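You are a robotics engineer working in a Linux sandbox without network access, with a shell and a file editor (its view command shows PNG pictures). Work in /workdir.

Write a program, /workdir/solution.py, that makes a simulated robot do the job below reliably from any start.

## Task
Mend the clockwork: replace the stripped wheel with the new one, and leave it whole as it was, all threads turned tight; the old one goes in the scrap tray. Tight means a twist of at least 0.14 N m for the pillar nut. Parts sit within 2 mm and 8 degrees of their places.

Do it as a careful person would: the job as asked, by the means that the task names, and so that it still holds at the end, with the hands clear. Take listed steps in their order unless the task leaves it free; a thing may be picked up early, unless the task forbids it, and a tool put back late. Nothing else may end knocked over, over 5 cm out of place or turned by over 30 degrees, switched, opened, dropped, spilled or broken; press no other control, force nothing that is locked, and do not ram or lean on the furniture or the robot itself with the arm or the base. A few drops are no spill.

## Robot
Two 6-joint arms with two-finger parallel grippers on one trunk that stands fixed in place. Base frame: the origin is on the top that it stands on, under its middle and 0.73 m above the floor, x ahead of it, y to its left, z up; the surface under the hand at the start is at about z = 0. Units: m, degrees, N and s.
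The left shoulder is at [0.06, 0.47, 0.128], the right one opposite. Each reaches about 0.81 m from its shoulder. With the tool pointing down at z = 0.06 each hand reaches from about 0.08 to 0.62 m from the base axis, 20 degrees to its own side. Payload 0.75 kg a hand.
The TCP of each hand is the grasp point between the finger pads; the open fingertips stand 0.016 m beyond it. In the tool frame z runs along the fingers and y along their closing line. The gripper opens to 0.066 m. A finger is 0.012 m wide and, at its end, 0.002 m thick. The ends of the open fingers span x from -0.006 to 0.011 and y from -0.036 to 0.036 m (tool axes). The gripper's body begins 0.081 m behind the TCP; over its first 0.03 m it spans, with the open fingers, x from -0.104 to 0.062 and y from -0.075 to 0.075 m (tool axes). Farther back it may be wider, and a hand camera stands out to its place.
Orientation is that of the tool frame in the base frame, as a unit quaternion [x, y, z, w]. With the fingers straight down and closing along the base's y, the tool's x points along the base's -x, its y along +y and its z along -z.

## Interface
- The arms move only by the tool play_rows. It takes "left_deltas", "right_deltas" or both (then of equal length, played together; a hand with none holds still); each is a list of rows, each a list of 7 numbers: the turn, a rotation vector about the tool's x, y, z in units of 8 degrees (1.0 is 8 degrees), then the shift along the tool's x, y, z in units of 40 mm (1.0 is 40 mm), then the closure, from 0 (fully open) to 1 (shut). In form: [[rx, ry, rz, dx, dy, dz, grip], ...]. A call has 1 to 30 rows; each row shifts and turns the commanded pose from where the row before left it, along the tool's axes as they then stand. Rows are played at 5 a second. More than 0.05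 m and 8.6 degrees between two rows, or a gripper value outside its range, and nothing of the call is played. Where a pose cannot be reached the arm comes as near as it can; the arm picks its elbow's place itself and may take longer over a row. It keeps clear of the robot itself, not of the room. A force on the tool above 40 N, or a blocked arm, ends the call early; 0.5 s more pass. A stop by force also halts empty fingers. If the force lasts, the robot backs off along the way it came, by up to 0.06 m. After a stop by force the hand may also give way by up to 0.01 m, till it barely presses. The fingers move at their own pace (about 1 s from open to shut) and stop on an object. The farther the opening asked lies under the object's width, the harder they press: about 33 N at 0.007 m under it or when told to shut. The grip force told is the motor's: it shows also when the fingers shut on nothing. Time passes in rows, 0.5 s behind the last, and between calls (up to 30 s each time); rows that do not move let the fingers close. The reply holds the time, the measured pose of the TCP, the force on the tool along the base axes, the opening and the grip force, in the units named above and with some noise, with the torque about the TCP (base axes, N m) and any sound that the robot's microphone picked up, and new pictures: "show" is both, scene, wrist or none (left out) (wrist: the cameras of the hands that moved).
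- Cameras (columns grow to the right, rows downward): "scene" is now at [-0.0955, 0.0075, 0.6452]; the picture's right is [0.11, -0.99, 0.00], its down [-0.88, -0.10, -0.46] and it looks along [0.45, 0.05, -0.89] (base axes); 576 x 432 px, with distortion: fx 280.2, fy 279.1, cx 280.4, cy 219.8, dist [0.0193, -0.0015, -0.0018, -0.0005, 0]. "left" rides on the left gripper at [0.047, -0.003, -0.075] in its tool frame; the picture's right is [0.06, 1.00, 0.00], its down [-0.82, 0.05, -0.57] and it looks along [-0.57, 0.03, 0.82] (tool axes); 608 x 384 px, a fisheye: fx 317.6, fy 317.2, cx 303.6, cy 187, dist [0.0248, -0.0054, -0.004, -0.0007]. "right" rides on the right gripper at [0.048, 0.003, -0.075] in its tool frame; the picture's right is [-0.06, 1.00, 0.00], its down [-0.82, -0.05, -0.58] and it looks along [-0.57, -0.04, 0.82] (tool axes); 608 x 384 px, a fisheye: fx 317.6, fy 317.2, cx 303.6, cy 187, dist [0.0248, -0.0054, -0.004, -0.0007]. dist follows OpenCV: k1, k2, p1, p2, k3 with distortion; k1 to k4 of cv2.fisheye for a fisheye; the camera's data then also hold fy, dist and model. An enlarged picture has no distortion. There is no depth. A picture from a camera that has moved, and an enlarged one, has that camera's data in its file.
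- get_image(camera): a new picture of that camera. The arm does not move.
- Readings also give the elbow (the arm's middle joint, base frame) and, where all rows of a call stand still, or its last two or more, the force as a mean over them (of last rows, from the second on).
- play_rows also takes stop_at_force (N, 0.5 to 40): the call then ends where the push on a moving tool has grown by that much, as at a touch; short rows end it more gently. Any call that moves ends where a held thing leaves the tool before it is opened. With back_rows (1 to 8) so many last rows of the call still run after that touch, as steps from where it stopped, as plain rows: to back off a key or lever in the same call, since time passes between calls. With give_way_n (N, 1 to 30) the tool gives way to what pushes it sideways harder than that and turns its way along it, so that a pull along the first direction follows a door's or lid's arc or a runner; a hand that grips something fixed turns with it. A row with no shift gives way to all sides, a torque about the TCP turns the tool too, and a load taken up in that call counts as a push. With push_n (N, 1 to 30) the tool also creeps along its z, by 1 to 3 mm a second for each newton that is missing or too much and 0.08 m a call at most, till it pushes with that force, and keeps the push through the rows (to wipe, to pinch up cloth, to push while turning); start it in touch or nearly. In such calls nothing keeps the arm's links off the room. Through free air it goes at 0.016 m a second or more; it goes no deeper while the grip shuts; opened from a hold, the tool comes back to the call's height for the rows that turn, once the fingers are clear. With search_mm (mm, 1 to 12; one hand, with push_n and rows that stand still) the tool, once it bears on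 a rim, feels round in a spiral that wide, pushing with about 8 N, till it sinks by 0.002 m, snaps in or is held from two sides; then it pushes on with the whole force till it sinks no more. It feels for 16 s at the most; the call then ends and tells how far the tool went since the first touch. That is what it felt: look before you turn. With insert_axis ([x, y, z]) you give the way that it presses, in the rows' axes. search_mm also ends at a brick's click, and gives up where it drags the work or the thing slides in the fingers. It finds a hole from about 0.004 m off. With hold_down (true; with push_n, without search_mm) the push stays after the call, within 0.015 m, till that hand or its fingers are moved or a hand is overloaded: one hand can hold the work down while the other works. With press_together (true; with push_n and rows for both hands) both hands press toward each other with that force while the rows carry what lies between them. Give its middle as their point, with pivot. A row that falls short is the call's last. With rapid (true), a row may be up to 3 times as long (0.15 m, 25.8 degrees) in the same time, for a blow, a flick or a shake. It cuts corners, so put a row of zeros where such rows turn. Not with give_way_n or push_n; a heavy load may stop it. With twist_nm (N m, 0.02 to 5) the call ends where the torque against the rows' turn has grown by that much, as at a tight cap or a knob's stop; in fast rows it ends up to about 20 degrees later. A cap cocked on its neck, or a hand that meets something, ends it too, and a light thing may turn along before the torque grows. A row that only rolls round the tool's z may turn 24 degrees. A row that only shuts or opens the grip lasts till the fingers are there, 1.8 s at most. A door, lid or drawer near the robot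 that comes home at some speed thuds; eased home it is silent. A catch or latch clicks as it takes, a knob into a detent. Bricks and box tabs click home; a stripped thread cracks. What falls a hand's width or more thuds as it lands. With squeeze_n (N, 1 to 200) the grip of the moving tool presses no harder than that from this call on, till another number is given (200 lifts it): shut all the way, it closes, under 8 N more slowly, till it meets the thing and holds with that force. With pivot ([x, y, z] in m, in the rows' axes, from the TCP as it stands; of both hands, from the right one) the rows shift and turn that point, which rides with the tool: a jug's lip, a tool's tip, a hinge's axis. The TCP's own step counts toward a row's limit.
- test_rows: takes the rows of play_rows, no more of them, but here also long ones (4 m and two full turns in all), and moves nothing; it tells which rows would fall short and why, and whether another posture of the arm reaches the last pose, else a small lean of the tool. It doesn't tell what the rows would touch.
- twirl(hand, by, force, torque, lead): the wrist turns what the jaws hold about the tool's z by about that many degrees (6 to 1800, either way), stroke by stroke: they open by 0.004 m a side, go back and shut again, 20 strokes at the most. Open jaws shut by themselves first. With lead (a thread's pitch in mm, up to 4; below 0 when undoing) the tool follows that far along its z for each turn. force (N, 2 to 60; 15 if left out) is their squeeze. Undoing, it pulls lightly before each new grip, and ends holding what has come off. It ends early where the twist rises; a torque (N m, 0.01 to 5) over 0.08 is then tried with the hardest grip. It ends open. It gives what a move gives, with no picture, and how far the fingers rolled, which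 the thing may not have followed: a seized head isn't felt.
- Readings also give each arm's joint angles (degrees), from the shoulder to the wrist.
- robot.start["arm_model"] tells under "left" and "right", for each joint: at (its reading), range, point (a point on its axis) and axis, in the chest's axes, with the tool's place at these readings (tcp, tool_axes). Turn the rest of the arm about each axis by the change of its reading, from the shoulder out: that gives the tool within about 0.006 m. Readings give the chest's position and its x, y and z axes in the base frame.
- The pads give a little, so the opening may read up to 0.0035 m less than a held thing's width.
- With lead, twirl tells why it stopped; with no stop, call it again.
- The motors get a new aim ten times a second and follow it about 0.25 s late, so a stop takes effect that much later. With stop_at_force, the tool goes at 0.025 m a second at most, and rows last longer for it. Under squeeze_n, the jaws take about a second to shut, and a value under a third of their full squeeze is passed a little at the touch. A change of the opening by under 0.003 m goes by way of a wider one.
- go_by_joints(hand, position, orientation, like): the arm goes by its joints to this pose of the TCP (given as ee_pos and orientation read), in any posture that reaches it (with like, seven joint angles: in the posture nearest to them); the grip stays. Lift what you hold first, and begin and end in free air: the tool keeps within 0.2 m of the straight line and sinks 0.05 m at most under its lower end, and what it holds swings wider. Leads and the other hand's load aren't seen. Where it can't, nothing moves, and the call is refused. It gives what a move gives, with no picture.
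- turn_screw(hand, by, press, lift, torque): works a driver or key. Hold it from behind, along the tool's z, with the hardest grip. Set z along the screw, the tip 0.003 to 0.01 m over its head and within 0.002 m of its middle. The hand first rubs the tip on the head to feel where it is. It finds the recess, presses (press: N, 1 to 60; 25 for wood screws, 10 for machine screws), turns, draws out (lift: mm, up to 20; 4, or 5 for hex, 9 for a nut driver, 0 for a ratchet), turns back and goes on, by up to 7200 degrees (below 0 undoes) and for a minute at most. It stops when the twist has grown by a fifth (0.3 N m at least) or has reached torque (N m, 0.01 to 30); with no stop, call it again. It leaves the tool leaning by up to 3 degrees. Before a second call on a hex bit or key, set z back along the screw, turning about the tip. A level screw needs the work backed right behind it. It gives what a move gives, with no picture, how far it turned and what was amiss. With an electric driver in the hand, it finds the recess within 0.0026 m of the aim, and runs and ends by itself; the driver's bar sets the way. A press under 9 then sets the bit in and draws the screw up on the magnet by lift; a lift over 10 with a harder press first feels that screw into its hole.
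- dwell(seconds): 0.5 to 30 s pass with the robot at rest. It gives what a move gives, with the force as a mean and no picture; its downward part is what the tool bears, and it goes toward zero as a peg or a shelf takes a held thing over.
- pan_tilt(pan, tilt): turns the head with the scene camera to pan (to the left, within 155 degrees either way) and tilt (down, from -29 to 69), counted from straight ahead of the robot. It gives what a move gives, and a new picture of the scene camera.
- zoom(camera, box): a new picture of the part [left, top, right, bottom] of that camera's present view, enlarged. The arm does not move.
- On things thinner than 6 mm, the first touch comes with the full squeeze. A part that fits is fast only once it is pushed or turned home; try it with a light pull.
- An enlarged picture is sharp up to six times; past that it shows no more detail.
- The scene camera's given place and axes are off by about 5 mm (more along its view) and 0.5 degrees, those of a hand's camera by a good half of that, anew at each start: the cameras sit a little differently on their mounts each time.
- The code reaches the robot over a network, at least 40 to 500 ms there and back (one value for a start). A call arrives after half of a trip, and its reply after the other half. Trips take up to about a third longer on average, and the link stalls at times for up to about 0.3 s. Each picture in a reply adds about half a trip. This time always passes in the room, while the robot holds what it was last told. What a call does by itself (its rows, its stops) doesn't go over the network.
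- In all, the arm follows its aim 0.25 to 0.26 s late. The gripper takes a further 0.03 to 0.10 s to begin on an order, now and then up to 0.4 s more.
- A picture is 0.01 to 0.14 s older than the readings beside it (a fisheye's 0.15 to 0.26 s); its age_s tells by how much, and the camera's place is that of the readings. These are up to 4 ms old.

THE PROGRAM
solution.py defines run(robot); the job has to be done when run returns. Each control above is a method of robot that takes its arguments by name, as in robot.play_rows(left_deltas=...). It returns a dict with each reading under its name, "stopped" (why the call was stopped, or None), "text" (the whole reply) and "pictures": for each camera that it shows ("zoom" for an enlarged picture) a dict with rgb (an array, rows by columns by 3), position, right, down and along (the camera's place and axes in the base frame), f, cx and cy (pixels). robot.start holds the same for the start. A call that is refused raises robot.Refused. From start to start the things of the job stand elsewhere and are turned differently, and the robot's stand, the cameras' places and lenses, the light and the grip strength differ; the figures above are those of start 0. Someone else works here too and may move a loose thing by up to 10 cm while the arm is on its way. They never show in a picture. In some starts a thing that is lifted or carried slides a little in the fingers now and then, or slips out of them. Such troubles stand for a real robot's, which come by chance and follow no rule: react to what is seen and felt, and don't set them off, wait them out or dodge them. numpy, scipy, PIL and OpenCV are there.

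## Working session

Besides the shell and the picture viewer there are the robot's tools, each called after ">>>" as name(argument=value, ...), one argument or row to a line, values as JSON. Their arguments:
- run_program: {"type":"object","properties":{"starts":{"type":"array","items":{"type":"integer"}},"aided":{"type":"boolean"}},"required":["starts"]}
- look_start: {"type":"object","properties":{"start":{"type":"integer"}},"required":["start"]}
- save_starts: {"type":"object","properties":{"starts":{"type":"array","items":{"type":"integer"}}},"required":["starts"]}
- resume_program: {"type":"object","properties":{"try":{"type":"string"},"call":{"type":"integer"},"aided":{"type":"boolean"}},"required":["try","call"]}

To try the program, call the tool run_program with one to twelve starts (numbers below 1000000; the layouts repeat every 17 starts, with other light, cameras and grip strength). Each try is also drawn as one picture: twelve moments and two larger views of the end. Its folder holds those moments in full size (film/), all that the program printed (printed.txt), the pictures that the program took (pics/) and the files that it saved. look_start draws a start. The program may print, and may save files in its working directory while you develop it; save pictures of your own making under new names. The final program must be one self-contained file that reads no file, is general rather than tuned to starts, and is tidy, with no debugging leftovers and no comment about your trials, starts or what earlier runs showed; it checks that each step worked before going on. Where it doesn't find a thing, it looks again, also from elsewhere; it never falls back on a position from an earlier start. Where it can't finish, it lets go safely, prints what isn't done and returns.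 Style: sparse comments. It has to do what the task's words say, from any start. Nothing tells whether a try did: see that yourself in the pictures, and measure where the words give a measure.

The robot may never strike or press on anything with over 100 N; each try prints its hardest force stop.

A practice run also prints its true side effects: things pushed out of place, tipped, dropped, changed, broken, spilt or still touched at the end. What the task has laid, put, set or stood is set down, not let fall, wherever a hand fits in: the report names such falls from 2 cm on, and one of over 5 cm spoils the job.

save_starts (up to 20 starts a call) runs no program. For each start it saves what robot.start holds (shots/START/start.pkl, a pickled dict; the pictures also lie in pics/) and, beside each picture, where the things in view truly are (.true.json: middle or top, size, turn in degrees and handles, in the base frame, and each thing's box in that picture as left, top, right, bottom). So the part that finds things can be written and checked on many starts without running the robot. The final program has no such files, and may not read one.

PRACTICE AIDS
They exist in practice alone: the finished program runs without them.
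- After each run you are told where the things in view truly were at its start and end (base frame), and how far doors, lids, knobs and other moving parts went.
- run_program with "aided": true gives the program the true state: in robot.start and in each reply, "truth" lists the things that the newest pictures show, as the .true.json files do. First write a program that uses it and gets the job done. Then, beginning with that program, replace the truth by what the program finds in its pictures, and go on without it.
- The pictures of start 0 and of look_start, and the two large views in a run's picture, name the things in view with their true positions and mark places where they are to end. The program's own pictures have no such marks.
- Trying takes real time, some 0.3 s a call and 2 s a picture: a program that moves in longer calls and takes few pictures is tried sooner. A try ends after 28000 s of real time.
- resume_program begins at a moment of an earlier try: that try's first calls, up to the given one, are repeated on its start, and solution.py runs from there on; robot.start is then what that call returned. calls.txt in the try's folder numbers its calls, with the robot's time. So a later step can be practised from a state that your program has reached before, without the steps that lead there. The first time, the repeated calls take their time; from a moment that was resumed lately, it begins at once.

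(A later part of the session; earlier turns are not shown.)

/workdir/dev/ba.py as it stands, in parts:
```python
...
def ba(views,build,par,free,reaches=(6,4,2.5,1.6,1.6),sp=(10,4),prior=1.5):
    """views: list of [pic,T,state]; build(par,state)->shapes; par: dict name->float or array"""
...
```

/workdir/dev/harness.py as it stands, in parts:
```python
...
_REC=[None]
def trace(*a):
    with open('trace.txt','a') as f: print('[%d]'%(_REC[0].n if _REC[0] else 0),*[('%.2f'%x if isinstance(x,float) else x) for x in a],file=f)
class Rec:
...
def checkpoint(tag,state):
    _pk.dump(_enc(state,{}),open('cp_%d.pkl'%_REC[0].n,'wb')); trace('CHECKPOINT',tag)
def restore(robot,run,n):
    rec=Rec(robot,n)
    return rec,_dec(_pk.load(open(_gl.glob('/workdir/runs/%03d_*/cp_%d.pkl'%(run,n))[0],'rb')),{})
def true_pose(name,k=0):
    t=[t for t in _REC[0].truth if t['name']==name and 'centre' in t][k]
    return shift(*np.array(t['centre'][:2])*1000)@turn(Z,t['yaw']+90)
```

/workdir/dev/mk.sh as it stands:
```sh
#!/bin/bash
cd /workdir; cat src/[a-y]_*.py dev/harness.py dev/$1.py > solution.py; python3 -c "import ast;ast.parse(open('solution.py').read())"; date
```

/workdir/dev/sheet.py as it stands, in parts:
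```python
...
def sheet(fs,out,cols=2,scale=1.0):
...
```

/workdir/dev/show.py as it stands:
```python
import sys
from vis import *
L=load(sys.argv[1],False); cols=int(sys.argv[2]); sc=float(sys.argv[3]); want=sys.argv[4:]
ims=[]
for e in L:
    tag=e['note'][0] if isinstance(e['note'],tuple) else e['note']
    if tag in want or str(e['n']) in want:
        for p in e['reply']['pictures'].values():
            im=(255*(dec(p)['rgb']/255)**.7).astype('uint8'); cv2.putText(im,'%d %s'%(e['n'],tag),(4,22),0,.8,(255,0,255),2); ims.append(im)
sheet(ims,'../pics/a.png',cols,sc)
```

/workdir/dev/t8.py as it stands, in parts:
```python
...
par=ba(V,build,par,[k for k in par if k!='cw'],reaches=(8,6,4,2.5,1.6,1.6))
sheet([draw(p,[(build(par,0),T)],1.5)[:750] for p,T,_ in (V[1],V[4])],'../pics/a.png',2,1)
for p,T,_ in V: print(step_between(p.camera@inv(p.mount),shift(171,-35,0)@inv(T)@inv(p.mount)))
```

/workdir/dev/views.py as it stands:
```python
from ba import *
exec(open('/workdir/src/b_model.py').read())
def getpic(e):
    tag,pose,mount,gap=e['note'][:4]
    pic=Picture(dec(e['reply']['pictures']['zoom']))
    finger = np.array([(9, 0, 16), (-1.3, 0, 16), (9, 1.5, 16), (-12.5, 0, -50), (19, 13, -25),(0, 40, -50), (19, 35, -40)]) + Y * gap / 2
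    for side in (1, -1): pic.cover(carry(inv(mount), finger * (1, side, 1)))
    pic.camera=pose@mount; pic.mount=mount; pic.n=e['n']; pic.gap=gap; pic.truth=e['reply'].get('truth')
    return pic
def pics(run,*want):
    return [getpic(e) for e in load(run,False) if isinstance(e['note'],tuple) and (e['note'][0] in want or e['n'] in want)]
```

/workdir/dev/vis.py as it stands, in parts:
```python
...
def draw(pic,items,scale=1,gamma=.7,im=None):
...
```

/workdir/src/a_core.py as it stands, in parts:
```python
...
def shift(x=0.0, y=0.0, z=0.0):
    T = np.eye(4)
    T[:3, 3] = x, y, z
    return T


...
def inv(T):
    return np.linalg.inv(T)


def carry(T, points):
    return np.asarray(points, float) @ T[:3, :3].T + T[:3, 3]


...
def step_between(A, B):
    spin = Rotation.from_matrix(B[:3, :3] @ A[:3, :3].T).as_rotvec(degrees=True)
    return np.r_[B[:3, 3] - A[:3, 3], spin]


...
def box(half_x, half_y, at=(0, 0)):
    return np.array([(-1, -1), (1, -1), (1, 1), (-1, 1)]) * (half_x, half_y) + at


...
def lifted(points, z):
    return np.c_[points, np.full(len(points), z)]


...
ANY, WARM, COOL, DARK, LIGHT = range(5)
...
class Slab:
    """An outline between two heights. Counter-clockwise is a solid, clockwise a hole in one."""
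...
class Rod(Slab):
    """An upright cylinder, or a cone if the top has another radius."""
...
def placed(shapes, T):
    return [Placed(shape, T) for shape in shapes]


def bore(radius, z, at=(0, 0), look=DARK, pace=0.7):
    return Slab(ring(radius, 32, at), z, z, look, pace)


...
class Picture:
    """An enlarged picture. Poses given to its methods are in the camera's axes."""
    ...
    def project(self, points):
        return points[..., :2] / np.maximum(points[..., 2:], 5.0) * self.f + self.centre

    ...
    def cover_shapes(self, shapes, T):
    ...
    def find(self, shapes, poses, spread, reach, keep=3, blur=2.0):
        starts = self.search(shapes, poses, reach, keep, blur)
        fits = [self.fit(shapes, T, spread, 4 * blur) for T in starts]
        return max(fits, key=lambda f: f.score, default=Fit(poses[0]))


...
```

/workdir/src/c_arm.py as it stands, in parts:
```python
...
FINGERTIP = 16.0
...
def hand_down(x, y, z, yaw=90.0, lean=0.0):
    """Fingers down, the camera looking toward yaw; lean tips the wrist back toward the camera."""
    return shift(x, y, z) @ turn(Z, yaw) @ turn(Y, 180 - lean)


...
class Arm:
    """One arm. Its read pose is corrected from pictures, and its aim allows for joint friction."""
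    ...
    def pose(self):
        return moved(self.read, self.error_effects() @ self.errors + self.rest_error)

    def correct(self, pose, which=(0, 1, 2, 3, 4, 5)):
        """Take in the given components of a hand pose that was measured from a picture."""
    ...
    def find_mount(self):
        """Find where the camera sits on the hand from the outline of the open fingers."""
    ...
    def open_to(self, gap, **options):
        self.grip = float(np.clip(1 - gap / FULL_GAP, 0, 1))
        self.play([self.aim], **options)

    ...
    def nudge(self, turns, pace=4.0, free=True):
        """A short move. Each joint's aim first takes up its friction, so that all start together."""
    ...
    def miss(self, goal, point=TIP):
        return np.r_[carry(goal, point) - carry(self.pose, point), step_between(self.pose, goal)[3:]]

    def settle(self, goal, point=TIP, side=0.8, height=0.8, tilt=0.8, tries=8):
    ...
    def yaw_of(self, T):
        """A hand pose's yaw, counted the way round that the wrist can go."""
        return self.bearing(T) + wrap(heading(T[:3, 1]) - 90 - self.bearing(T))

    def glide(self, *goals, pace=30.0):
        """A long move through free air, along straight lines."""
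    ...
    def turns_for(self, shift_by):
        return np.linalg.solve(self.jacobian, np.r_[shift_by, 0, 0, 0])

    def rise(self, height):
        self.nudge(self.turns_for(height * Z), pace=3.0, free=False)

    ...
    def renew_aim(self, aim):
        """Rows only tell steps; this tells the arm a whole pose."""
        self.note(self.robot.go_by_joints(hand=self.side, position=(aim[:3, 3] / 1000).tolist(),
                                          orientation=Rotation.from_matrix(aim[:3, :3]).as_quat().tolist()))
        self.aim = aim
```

View /workdir/pics/b.png

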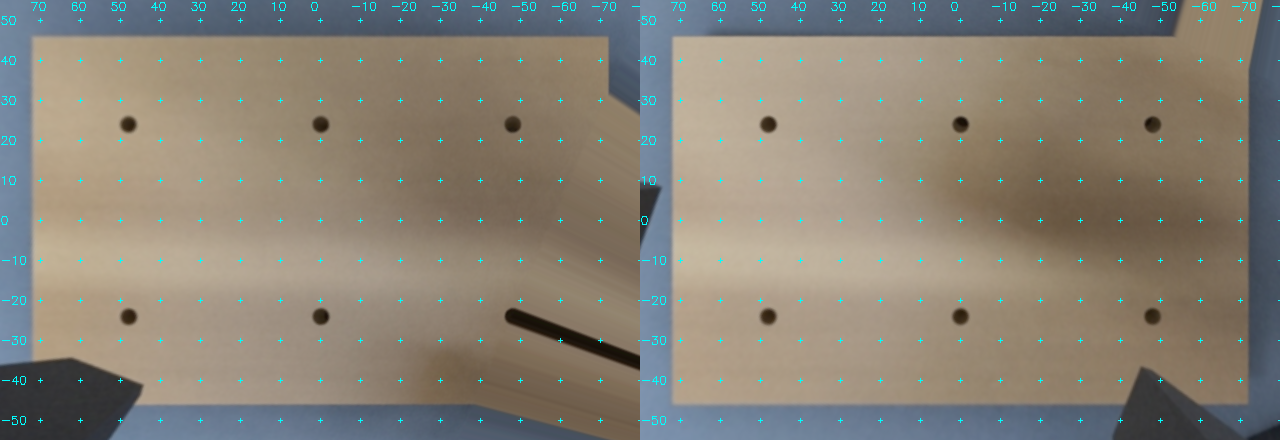

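```bash
cd /workdir && cat > src/b_model.py <<'EOF'


# ---------------------------------------------------------------- the clockwork's parts

# The frame's origin is on the table under the middle of its plate, with y toward the barrel.
PLATE_TOP, BUSH_TOP, BRIDGE_LOW, BRIDGE_TOP, THREAD_TOP, STUD_TOP = 19.2, 28.0, 55.4, 58.4, 63.3, 69.2
PILLARS = [(-26.15, -1.8), (8.0, -76.15)]
BUSHES = [(0.0, 0.2), (9.45, -20.9), (0.7, -39.0), (2.95, -58.0)]
BARREL_BRIDGE = [(-37.3, 42.1), (-36.8, 33.3), (10.0, 19.9), (14.7, 24.5), (7.9, 46.4), (32.6, 73.1),
                 (24.3, 82.2), (-13.8, 56.2)]
FRAME = [Slab(box(38, 87), 16, 19, WARM, 2.0),
         Slab(box(43.9, 108.8), 0, 5.2, DARK, 4.0),
         Slab(BARREL_BRIDGE, 37.7, 40.7, ANY, 2.5),
         Rod(9.95, 40.7, 43.1, COOL, 2.0, (-3.1, 52.3)),
         *[bore(3.55, 41.75, at, COOL, 1.2) for at in [(-32.15, 37.35), (27.15, 76.3)]],
         *[bore(3.5, 5.8, (0, y), LIGHT, 1.2) for y in (-101.2, 101.2)],
         *[Slab(box(9, 10, (x, y)), 5, 18.9, pace=0) for x in (-35, 35) for y in (-83, 83)],
         *[shape for at in PILLARS for shape in (Rod(4.5, 19, BRIDGE_LOW, ANY, 1.5, at, foot=True),
                                                 Rod(2.5, BRIDGE_LOW, 67, ANY, 1.0, at, rim=False),
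                                                 Rod(2.5, 67, STUD_TOP, ANY, 0.6, at, top=1.6))]]

NUT_HEIGHT = 8.8
NUT = [Rod(10.1, 0, NUT_HEIGHT, ANY, 1.0), bore(2.9, NUT_HEIGHT)]

BRIDGE_OUTLINE = [(7.0, 6.25), (-33.0, 6.4), (-33.0, -9.6), (-8.2, -9.8), (-8.0, -42.1), (-0.8, -83.7),
                  (15.3, -83.8), (12.1, -59.9), (17.05, -20.7)]
BRIDGE = [Slab(BRIDGE_OUTLINE, 0, 3, ANY, 1.5), *[bore(1.97, 3, at, ANY) for at in BUSHES],
          *[bore(2.9, 3, at, ANY) for at in PILLARS]]


def arbor(low):
    """What stands above a wheel. An arbor's origin is at the tip of its lower pivot."""
    return [Rod(2.5, low, 35.8, ANY, 1.0), Rod(1.5, 35.8, 39.4, ANY, 0.7, rim=False),
            Rod(1.5, 39.4, 41.3, ANY, 0.5, top=0.35)]


def wheel(top, inner, outer, spokes):
    windows = []
    for spoke in np.radians(np.arange(spokes) * 360 / spokes - 90):
        arcs = []
        for radius, way in ((inner, -1), (5.0, 1)):
            half = np.arcsin(1.2 / radius)
            angles = spoke + np.linspace(half, 2 * np.pi / spokes - half, 12)[::way]
            arcs.append(np.c_[np.cos(angles), np.sin(angles)] * radius)
        windows.append(Slab(np.concatenate(arcs), top, top, ANY, 1.0))
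    return [*windows, Rod(outer, top - 2, top, pace=0), Rod(4, top, top + 2, ANY, 1.2), *arbor(top + 2)]


THIRD_WHEEL, FOURTH_WHEEL, ESCAPE_WHEEL = wheel(15.3, 15.4, 18.5, 4), wheel(18.3, 12.4, 15.5, 3), wheel(21.3, 9.2, 12.5, 5)
ANCHOR = [Slab([(11.75, 12.55), (-14.0, 10.2), (-15.0, 5.65), (-3.0, -4.1), (2.9, -4.1), (13.7, 7.95)],
               22.4, 24.4, COOL, 1.0), *arbor(24.4)]

BLOCK_TOP = 18.0
BLOCK_HOLES = [(x, y) for x in (-24, 24) for y in (-48, 0, 48)]
BLOCK = [Slab(box(46, 72), 0, BLOCK_TOP, WARM, 2.0, foot=False), *[bore(2, BLOCK_TOP, at) for at in BLOCK_HOLES]]
EOF
cat >> dev/harness.py <<'EOF'
def tr(*names):
    for t in _REC[0].truth or []:
        if any(n in t['name'] for n in names) and 'centre' in t: trace('   TRUE',t['name'],np.array(t['centre'])*1e3,np.array(t['foot_top_z'])*1e3,t['yaw'],t['tilt'])
EOF
cat > dev/e7.py <<'EOF'
def run(robot):
    robot,(a,l,F,S)=restore(robot,13,165)
    B=true_pose('arbor block')
    W=[THIRD_WHEEL,FOURTH_WHEEL,ESCAPE_WHEEL,ANCHOR]; N=['stripped','fourth','escape','anchor']
    def look(tag): robot.note=(tag,a.pose,a.mount,a.gap); return a.look()
    def fix(n):
        S=FRAME+sum([placed(W[k],shift(*BUSHES[k],PLATE_TOP)) for k in range(n)],[])
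        pic=look('fix'); f=pic.find(S,[inv(pic.camera)@F],(3,.5),16,2)
        P=F@inv(f.pose)@inv(a.mount); trace('fix',f.score,step_between(a.pose,P)); a.correct(P)
    for k in (3,2,1):
        home=F@shift(*BUSHES[k],PLATE_TOP)
        G=home@hand_down(0,0,[20,23,26,27][k]+FINGERTIP)@shift(-3.8)
        a.glide(shift(z=35)@G); a.open_to(20); fix(k+1); a.settle(shift(z=16)@G,side=1.5,height=2); fix(k+1); a.settle(G,side=.7)
        a.open_to(0); H=inv(a.pose)@home; trace('gap',a.gap,a.miss(G)); tr(N[k]); look('grip')
        a.rise(16); trace(a.miss(G)); a.rise(35); tr('wheel','anchor'); fix(k)
        if k!=2:
            a.glide(hand_down(150,-120,330,90,75)); robot.get_image(camera='scene')
            c=robot._r.start; sh=robot.get_image(camera='scene')['pictures']['scene']; p=Picture(sh)
            u,v=p.project(carry(inv(p.read),carry(a.pose@H,[0,0,15]))); robot.note=('side',); robot.zoom(camera='scene',box=[int(u-40),max(0,int(v-30)),int(u+40),max(0,int(v-30))+60])
        hole=[None,(24,48),(-24,48),(24,0)][k]
        def goal(z): return shift(*carry(B,[*hole,BLOCK_TOP+z]))@inv(H)
        tip=H[:3,3]
        a.glide(goal(70),goal(25))
        for z in (8,2.5):
            pic=look('block'); pic.cover_shapes(W[k],inv(a.mount)@H); f=pic.find(BLOCK,[inv(pic.camera)@B],(5,.7),40 if z==8 else 10,3,3)
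            trace('block',f.score,step_between(B,pic.camera@f.pose)); B=pic.camera@f.pose
            a.settle(goal(z),tip,side=1.5 if z==8 else .5)
        for t in range(5):
            a.nudge(a.turns_for(-5*Z),pace=1,free=False); m=a.miss(goal(0),tip); trace('peck',m,a.reply['right_ft_force']); tr(N[k])
            if m[2]>1.3: break
            a.settle(goal(2.5),tip,side=.5)
        for t in range(5):
            a.nudge(a.turns_for(-2.5*Z),pace=1,free=False); m=a.miss(goal(0),tip); trace('on',m,a.reply['right_ft_force']); tr(N[k])
        a.nudge(np.zeros(6),free=False); trace('relax',a.miss(goal(0),tip),a.reply['right_ft_force'])
        a.open_to(20); trace('open',a.miss(goal(0),tip)); a.rise(25); look('inblock'); tr(N[k]); a.glide(goal(70))
        checkpoint('x',(a,l,F,B))
    a.open_to(66)
    for p,yaw,lean in [((0,-20,100),90,0),((0,-30,100),180,0),((0,-30,100),0,0),((10,-30,90),180,35),((5,-30,90),135,30)]:
        a.glide(F@hand_down(*p,yaw,lean)); look('open')
    a.glide(F@hand_down(0,-40,110))
    checkpoint('x',(a,l,F,B))
EOF
dev/mk.sh e7
```

```text
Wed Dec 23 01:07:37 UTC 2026
```

>>> resume_program(
  try="013_start0",
  call=165,
  aided=true,
)

```text
start 0: the program ran to its end; ended at 494 s after 138 calls; force stops 0; side effects: none; picture: runs/014_start0/film.png
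truly, at the start (base frame, m): new wheel middle [0.069, -0.167, 0.021], turned 124.0 degrees; fourth wheel middle [0.18, -0.056, 0.04], turned -90.0 degrees; escape wheel middle [0.172, -0.074, 0.04], turned -90.0 degrees; blue anchor middle [0.173, -0.089, 0.04], turned -90.0 degrees; train bridge middle [0.163, -0.074, 0.057], turned -90.0 degrees; pillar nut middle [0.145, -0.037, 0.063], turned -90.0 degrees; pillar nut middle [0.179, -0.111, 0.063], turned -90.0 degrees; stripped wheel middle [0.171, -0.035, 0.04], turned -90.0 degrees; scrap tray top [0.112, 0.3, 0.004], turned -78.0 degrees; brass frame middle [0.171, -0.035, 0.043], turned -90.0 degrees; leaflet middle [0.322, 0.302, 0.133], turned -88.0 degrees; arbor block middle [0.184, -0.324, 0.009], turned -68.0 degrees; bridge rest middle [0.103, 0.173, 0.007], turned -64.0 degrees; scrap tray middle [0.112, 0.3, 0.011], turned -78.0 degrees
truly, at the end (base frame, m): new wheel middle [0.069, -0.167, 0.021], turned 124.0 degrees; fourth wheel middle [0.188, -0.274, 0.039], turned -90.0 degrees; escape wheel middle [0.144, -0.288, 0.029], turned -90.0 degrees; blue anchor middle [0.205, -0.308, 0.029], turned -92.0 degrees; train bridge middle [0.279, -0.039, 0.002], turned -89.0 degrees; pillar nut middle [0.289, -0.128, 0.005], turned -126.0 degrees; pillar nut middle [0.289, -0.18, 0.005], turned -157.0 degrees; stripped wheel middle [0.171, -0.035, 0.04], turned -90.0 degrees; scrap tray top [0.112, 0.3, 0.004], turned -78.0 degrees; brass frame middle [0.171, -0.035, 0.043], turned -90.0 degrees; scrap tray middle [0.112, 0.3, 0.011], turned -78.0 degrees; bridge rest middle [0.103, 0.173, 0.007], turned -64.0 degrees; arbor block middle [0.184, -0.324, 0.009], turned -68.0 degrees; leaflet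 middle [0.324, 0.307, 0.133], turned -88.0 degrees
```

```bash
cd /workdir; grep -v glide runs/014*/trace.txt | cut -c1-100 | sed 's/\] \[.*//;s/  */ /g'; grep -E "peck| on |relax" runs/014*/trace.txt | sed 's/.*\] \[/[/' | tr '\n' ' '
```

```text
[168] fix 0.73 [ 0.51 -0.38 -0.27 -0.04 0.42 0.09]
[168] settle [ -0.77 -1.28 -16.23 0.51 -0.64 -0.02
[169] settle [-1.29 -0.79 -2.94 -0.96 -0.37 -0.07
[170] settle [-2.27 1.11 -0.36 -0.41 -0.13 0.17
[171] settle [-2.36 -0.64 -0.34 -0.74 0.35 0.08
[172] settle [-1.1 -0.05 -0.38 -0.57 0.03 -0.08
[173] fix 0.71 [-0.02 0.18 -0.1 0.01 0.03 0. ]
[173] settle [ -1.07 -0.23 -16.28 -0.58 0. -0.08
[174] settle [-0.3 1.26 1.82 0.06 -0.36 -0.01
[175] settle [ 0.27 1.34 0.86 0.23 -0.67 0. 
[176] settle [ 0.42 -1.1 -0.91 -0.66 -0.6 0.08
[177] settle [-0.06 0.47 0.3 -0.35 -0.44 0.16
[178] gap 3.40 [-0.18 2.1 0.24 0.06 -0.52 0.25]
[178] TRUE blue anchor [173. -89. 40.
[180
[181] TRUE new wheel [ 69. -167. 21.
[181] TRUE fourth wheel [180. -56. 40.
[181] TRUE escape wheel [171. -74. 40.
[181] TRUE blue anchor [174. -91. 88.
[181] TRUE stripped wheel [171. -35. 40.
[182] fix 0.65 [ 0.17 0.07 0.1 -0. 0. 0.14]
[184] TEXT get_image ['taken'] None
[185] TEXT get_image ['taken'] None
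[188] block 0.81 [ 1.85 0.64 0.96 0.07 0. -0.01]
[188] settle [ -3.8 1.13 -21.93 -0.62 0.43 -1.82
[189] settle [ 1.14 -1.25 -1.05 -0.17 -0.34 -0.67
[190] settle [ 0.5 -1.37 -0.19 -0.27 -0.11 0.05
[191] block 0.78 [-0.28 -0.15 0.09 -0.04 0.06 -0.04]
[191] settle [ 0.25 -1.52 -5.63 -0.27 -0.11 0.05
[192] settle [ 1.02 0.28 -1.77 -0.45 0.2 0.01
[193] settle [-0.29 -0.9 -1.48 -0.78 0.52 -0.08
[194] settle [ 0.54 0.05 -0.66 -0.45 0.2 0.08
[195] settle [ 0.31 0.49 -0.96 -0.44 0.2 -0.56
[196] settle [ 0.03 -0.79 0.27 -0.69 0.11 0.32
[197] settle [ 0.78 0.02 0.49 -0.44 -0.13 -0.25
[198] settle [-0.21 0.54 0.45 -0.36 0.11 -0.17
[199] settle [-1.55 -1.42 0.41 -0.78 0.51 -0.01
[200] peck [-0.45 -1.26 3.87 -0.94 0.16 -0.05
[200] TRUE blue anchor [ 206. -310. 35.
[201] on [-0. -0.73 7.55 -0.95 0.15 0. 
[201] TRUE blue anchor [ 205. -310. 32.
[202] on [ 0.41 -0.57 10.36 -0.97 0.3 0.06
[202] TRUE blue anchor [ 205. -310. 29.
[203] on [ 0.19 -0.84 10.44 -1.05 0.22 0.06
[203] TRUE blue anchor [ 205. -310. 29.
[204] on [ 0.06 -0.94 10.45 -1.05 0.38 0.06
[204] TRUE blue anchor [ 205. -310. 29.
[205] on [ 0.22 -1. 10.45 -1.13 0.3 0.06
[205] TRUE blue anchor [ 205. -310. 29.
[206] relax [ 0.57 -0.83 10.36 -1.05 0.22 0.06
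[207] open [ 1.12 -0.06 10.18 -0.97 0.14 0.06]
[209] TRUE blue anchor [ 205. -309. 29.
[210] CHECKPOINT x
[213] fix 0.69 [ 0.06 0.33 0.12 -0.03 0.01 -0.09]
[213] settle [ 0.84 -2.37 -18.85 -0.5 -0.21 0.04
[214] settle [-0.14 -2.04 0.71 -0.04 0.07 -0.08
[215] settle [-0.31 -0.56 0.93 0.27 0.23 0.33
[216] fix 0.70 [-0.34 0.1 0.05 -0.02 -0.06 0.06]
[216] settle [ 0.01 -0.66 -15.12 0.29 0.3 0.28
[217] settle [ 0.64 -0.19 4.4 0.28 0.25 0. 
[218] settle [0.37 0.85 2.2 0.43 0.41 0.25
[219] settle [0.25 0.72 1.98 0.35 0.49 0.17
[220] settle [-0.31 -1.26 1.31 -0.22 0.57 0.24
[221] settle [ 0.15 -0.15 0.44 0.12 0.58 -0.4 
[222] gap 3.40 [ 0.32 -0.39 0.15 -0.12 0.33 -0.31]
[222] TRUE escape wheel [171. -74. 40.
[224
[225] TRUE new wheel [ 69. -167. 21.
[225] TRUE fourth wheel [180. -56. 40.
[225] TRUE escape wheel [171. -72. 87.
[225] TRUE blue anchor [ 205. -309. 29.
[225] TRUE stripped wheel [171. -35. 40.
[226] fix 0.56 [ 0.53 0.07 0.32 -0.01 0.04 0.01]
[228] block 0.73 [-0.32 0.04 -0.19 -0.26 -0.06 0.09]
[228] settle [ -0.6 -0.19 -25.32 -0.9 0.26 -0.25
[229] settle [-0.28 -1.7 -1.79 -0.54 -0.07 -0.19
[230] settle [ 0.16 -1.1 -0.17 -0.14 -0.15 -0.11
[231] block 0.74 [ 0.31 -0.14 0.44 -0.24 -0.13 -0.13]
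[231] settle [ 0.5 -1.09 -5.46 -0.14 -0.15 -0.11
[232] settle [-0.48 -2.15 -1.82 -0.89 0.38 -0.15
[233] settle [ 0.17 0.6 -0.22 0.15 0.14 0.33
[234] settle [ 0.25 0.62 -0.31 0.15 0.15 0.17
[235] settle [ 0.25 0.42 -0.41 0.15 0.15 0.17
[236] peck [ 0.29 -0.33 0.7 -0.09 0.05 -0.02
[236] TRUE escape wheel [ 143. -288. 38.
[236] settle [ 0.28 -0.31 3.2 -0.09 0.05 -0.02
[237] settle [ 0.4 0.33 0. 0.58 -0.25 -0.23
[238] settle [-0.07 -0.7 -0.2 0.41 -0.25 -0.15
[239] settle [-0.07 -0.7 -0.3 0.41 -0.25 -0.15
[240] settle [-0.2 -0.7 -0.31 0.41 -0.09 -0.23
[241] settle [ 0.26 0.39 -0.4 0.65 -0.17 0.1 
[242] peck [ 0.37 -0.07 2.13 0.4 -0.11 -0.27
[242] TRUE escape wheel [ 143. -288. 37.
[243] on [ 0.43 -0.38 4.63 0.56 -0.28 -0.21
[243] TRUE escape wheel [ 143. -288. 35.
[244] on [ 0.36 -0.25 7.63 0.39 -0.14 -0.23
[244] TRUE escape wheel [ 143. -288. 32.
[245] on [ 0.38 -0.22 9.72 0.47 -0.39 -0.25
[245] TRUE escape wheel [ 143. -288. 30.
[246] on [ 0.31 -0.59 10.52 0.39 -0.15 -0.49
[246] TRUE escape wheel [ 143. -288. 29.
[247] on [ 0.27 -0.95 10.52 0.31 -0.23 -0.58
[247] TRUE escape wheel [ 143. -287. 29.
[248] relax [ 0.46 -0.84 10.34 0.31 -0.23 -0.58
[249] open [ 0.71 -0.37 10.14 0.39 -0.31 -0.57]
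[251] TRUE escape wheel [ 144. -288. 29.
[252] CHECKPOINT x
[255] fix 0.72 [-0.25 0.04 -0.49 -0.12 -0.05 -0.16]
[255] settle [ 2.83 -0.38 -16.74 -0.03 0.2 -0.17
[256] settle [ 0.96 -1.04 1.4 0.13 0.01 -0.18
[257] fix 0.70 [-0.38 -0.06 -0.06 -0.02 -0.14 0.09]
[257] settle [ 1.3 -0.98 -14.54 0.15 0.15 -0.27
[258] settle [1.02 0.61 1.84 0.21 0.35 0.12
[259] settle [0.27 1.04 1.92 0.37 0.52 0.04
[260] settle [ 0.07 -0.05 -0.08 0.37 0.52 0.06
[261] gap 3.40 [ 0.2 -0.38 -0.39 0.29 0.44 0.06]
[261] TRUE fourth wheel [180. -56. 40.
[263
[264] TRUE new wheel [ 69. -167. 21.
[264] TRUE fourth wheel [180. -57. 84.
[264] TRUE escape wheel [ 144. -288. 29.
[264] TRUE blue anchor [ 205. -308. 29.
[264] TRUE stripped wheel [171. -35. 40.
[265] fix 0.64 [ 0.84 -0.22 0.15 0.12 0.31 -0.02]
[267] TEXT get_image ['taken'] None
[268] TEXT get_image ['taken'] None
[271] block 0.53 [-0.35 -0.88 2.28 0.27 -0.04 -0.24]
[271] settle [ -5.2 0.45 -21.06 -1.08 0.07 -1.4 
[272] settle [ 1.8 -0.89 -0.73 -0.07 -0.48 -0.39
[273] settle [ 1.55 0.45 -0.66 0.32 -0.4 -0.07
[274] settle [ 1.54 0.36 -0.66 0.32 -0.39 -0.06
[275] settle [ 1.1 -0.33 -0.67 0.08 -0.32 -0.07
[276] block 0.53 [-0.49 -1.35 1.49 0.11 0.01 -0.01]
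[276] settle [ 0.64 -1.74 -4.58 0.08 -0.32 -0.07
[277] settle [-0.06 -0.04 -1.14 0.06 0.15 -0.26
[278] settle [-0.53 -0.48 -0.26 0.06 0.15 -0.11
[279] settle [ 1.27 0.7 0.7 0.38 -0.17 0.06
[280] settle [-0.43 0.23 0.65 0.21 0.14 0.05
[281] peck [-0.41 0.97 3.25 0.53 0.13 -0.31
[281] TRUE fourth wheel [ 188. -274. 40.
[282] on [-0.09 1.46 4.44 0.52 0.12 -0.32
[282] TRUE fourth wheel [ 188. -274. 39.
[283] on [-0.19 1.24 4.56 0.36 0.12 -0.32
[283] TRUE fourth wheel [ 188. -274. 38.
[284] on [-0.33 1.08 4.55 0.28 0.2 -0.24
[284] TRUE fourth wheel [ 188. -274. 38.
[285] on [-0.42 0.87 4.54 0.28 0.2 -0.24
[285] TRUE fourth wheel [ 188. -274. 38.
[286] on [-0.52 0.77 4.54 0.28 0.2 -0.24
[286] TRUE fourth wheel [ 188. -273. 38.
[287] relax [-0.48 0.71 4.45 0.2 0.28 -0.33
[288] open [ 0.1 1.66 4.36 0.52 0.12 -0.32]
[290] TRUE fourth wheel [ 188. -274. 39.
[291] CHECKPOINT x
[303] CHECKPOINT x
[0.3, -0.6, 3.1] [-0.3, 0.8, 2.7] [0.1, -2.4, 9.5] [-0.1, -1.0, 16.2] [1.5, 0.1, 11.9] [-0.2, -1.8, 11.2] [3.1, 1.6, -3.0] [0.1, -0.1, 3.0] [-0.6, 0.1, 3.0] [0.4, -0.7, 3.4] [0.2, 0.3, 2.4] [0.4, -0.4, 2.5] [-1.2, -3.2, 16.0] [-1.3, -4.3, 16.6] [0.3, 2.1, -3.5] [-0.6, -0.1, 2.4] [0.5, 0.2, 4.7] [0.2, 2.2, 11.5] [0.6, 1.2, 11.3] [-2.2, -1.7, 10.8] [-1.1, -2.2, 13.3] [1.2, 1.6, -1.7] 
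```

```bash
cd /workdir/dev && python3 show.py 14 4 .75 182 186 191 226 231 265 269 276 293 295 299 301
```

```text
(no output)
```

View /workdir/pics/a.png

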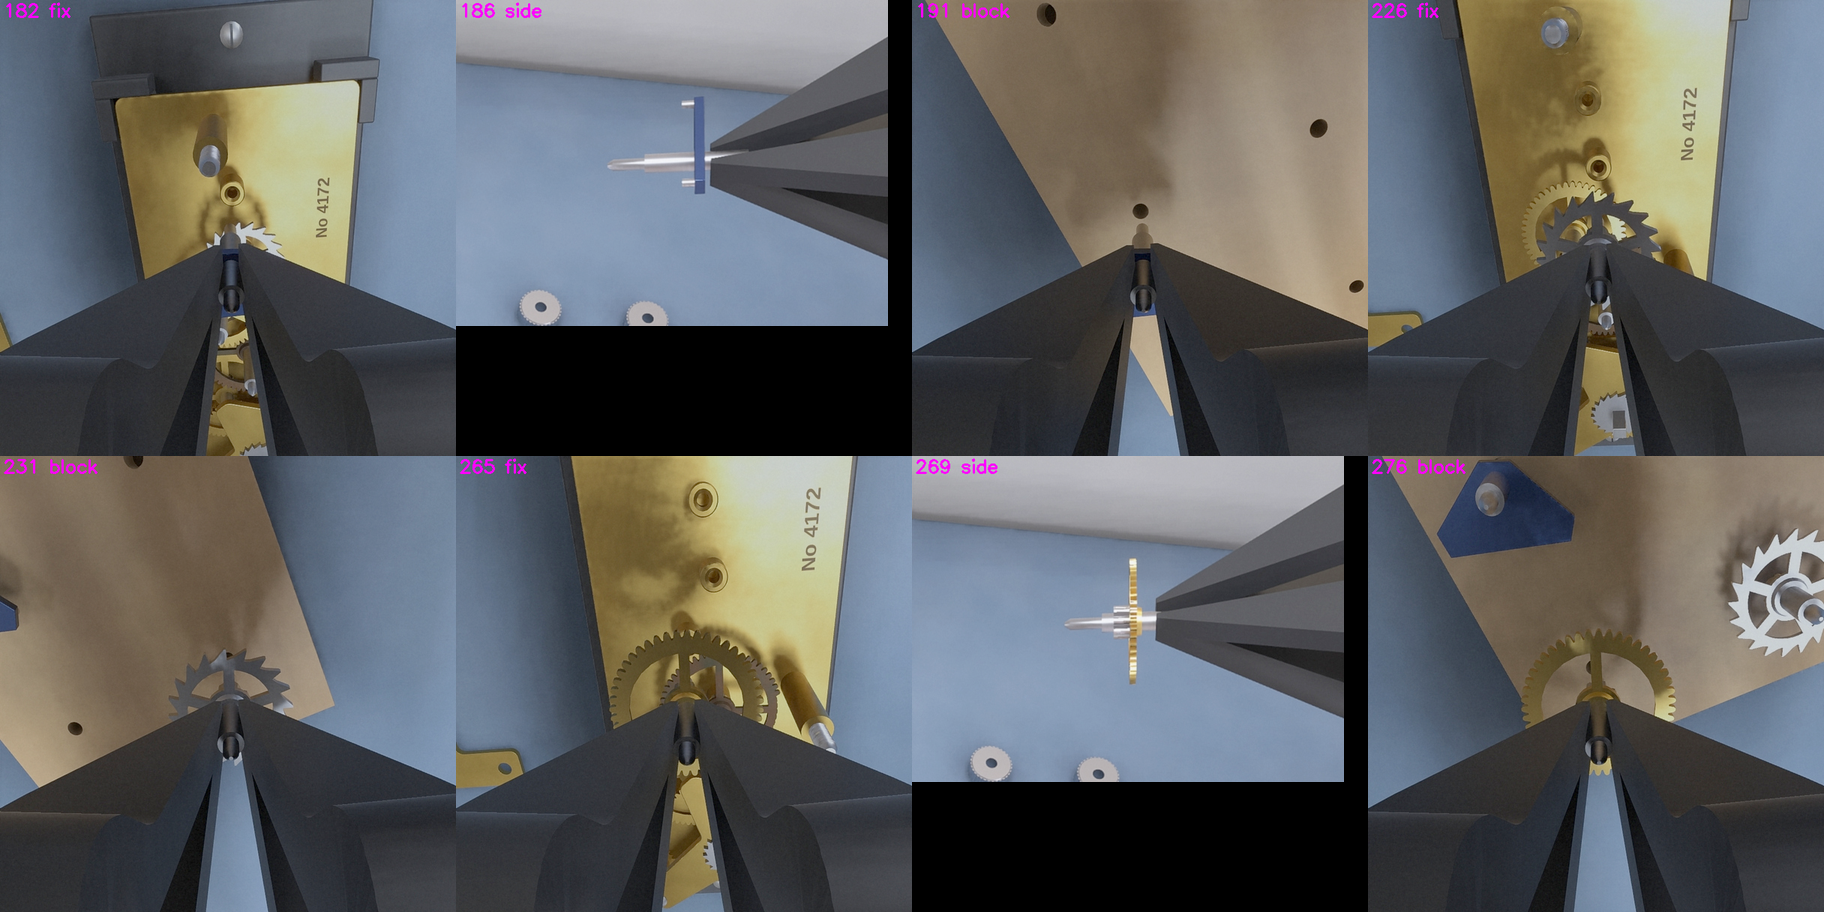

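```bash
cd /workdir/dev && cat > t10.py <<'EOF'
from views import *
F=shift(171,-35,0)
V=[]
for p in pics(14,'open'):
    f=p.find(FRAME,[inv(p.camera)@F],(2,.4),16,2); V.append([p,f.pose,0])
par=dict(at=BUSHES[1:],r=[4,2.],z=29.,cw=[(9.5,23)],cz=31.4,cr=17.5)
def build(p,st):
    S=FRAME+placed(THIRD_WHEEL,shift(*BUSHES[0],PLATE_TOP))
    for a in p['at']: S+=[Rod(p['r'][0],19,p['z'],ANY,1,a,foot=True),bore(p['r'][1],p['z'],a,ANY)]
    return S
par=ba(V,build,par,['at','r','z'],reaches=(6,4,2.5,1.6,1.6))
sheet([draw(p,[(build(par,0),T)],1.5)[:650] for p,T,_ in (V[0],V[3])],'../pics/a.png',2,1)
EOF
python3 t10.py
```

```text
scores [0.65 0.6  0.66 0.68 0.64]
at = [[9.31, -20.85], [0.61, -38.91], [2.91, -58.04]]  sd 0.04
r = [3.97, 1.55]  sd 0.03
z = 28.28  sd 0.06
```

View /workdir/pics/a.png

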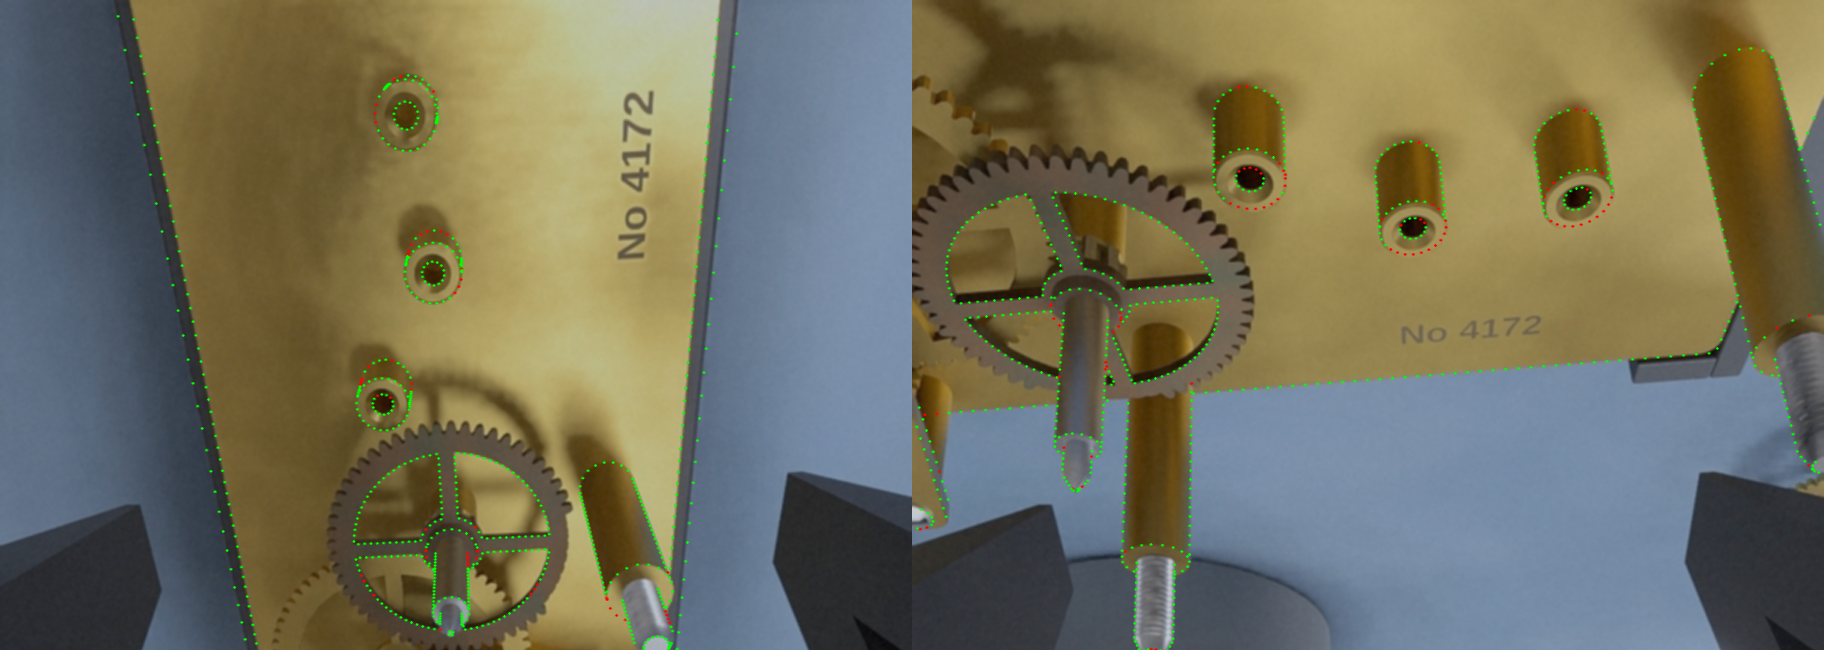

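```bash
cd /workdir && cat > dev/e8.py <<'EOF'
def run(robot):
    robot=Rec(robot)
    a=Arm(robot,'right'); l=Arm(robot,'left')
    trace(a.read[:3,3],l.read[:3,3],a.yaw_of(a.read),l.yaw_of(l.read))
    trace(a.find_mount(),a.mount[:3,3],l.find_mount(),l.mount[:3,3])
    a.renew_aim(hand_down(*a.read[:2,3],320,a.yaw_of(a.read)))
    a.glide(hand_down(300,-340,290,0))
    l.renew_aim(hand_down(*l.read[:2,3],330,l.yaw_of(l.read)))
    l.glide(hand_down(140,200,330,-70),hand_down(130,290,280,-70))
    trace(a.angles,l.angles)
    whole=Picture(robot.pan_tilt(pan=0,tilt=66)['pictures']['scene']); T=robot.truth
    def view(x,y,hx,hy,tag):
        px=np.clip(whole.project(carry(inv(whole.read),lifted(box(hx,hy,(x,y)),20))),0,whole.size).round().astype(int)
        robot.note=(tag,T); robot.zoom(camera='scene',box=[*px.min(0).tolist(),*px.max(0).tolist()])
    view(160,-20,290,470,'all')
    for n,h in (('brass frame',(100,135)),('arbor block',(100,130)),('scrap tray',(75,100)),('new wheel',(60,80))):
        t=[t for t in T if t['name']==n and 'centre' in t][0]
        view(*np.array(t['centre'][:2])*1e3,*h,n)
EOF
dev/mk.sh e8
```

```text
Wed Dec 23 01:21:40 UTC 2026
```

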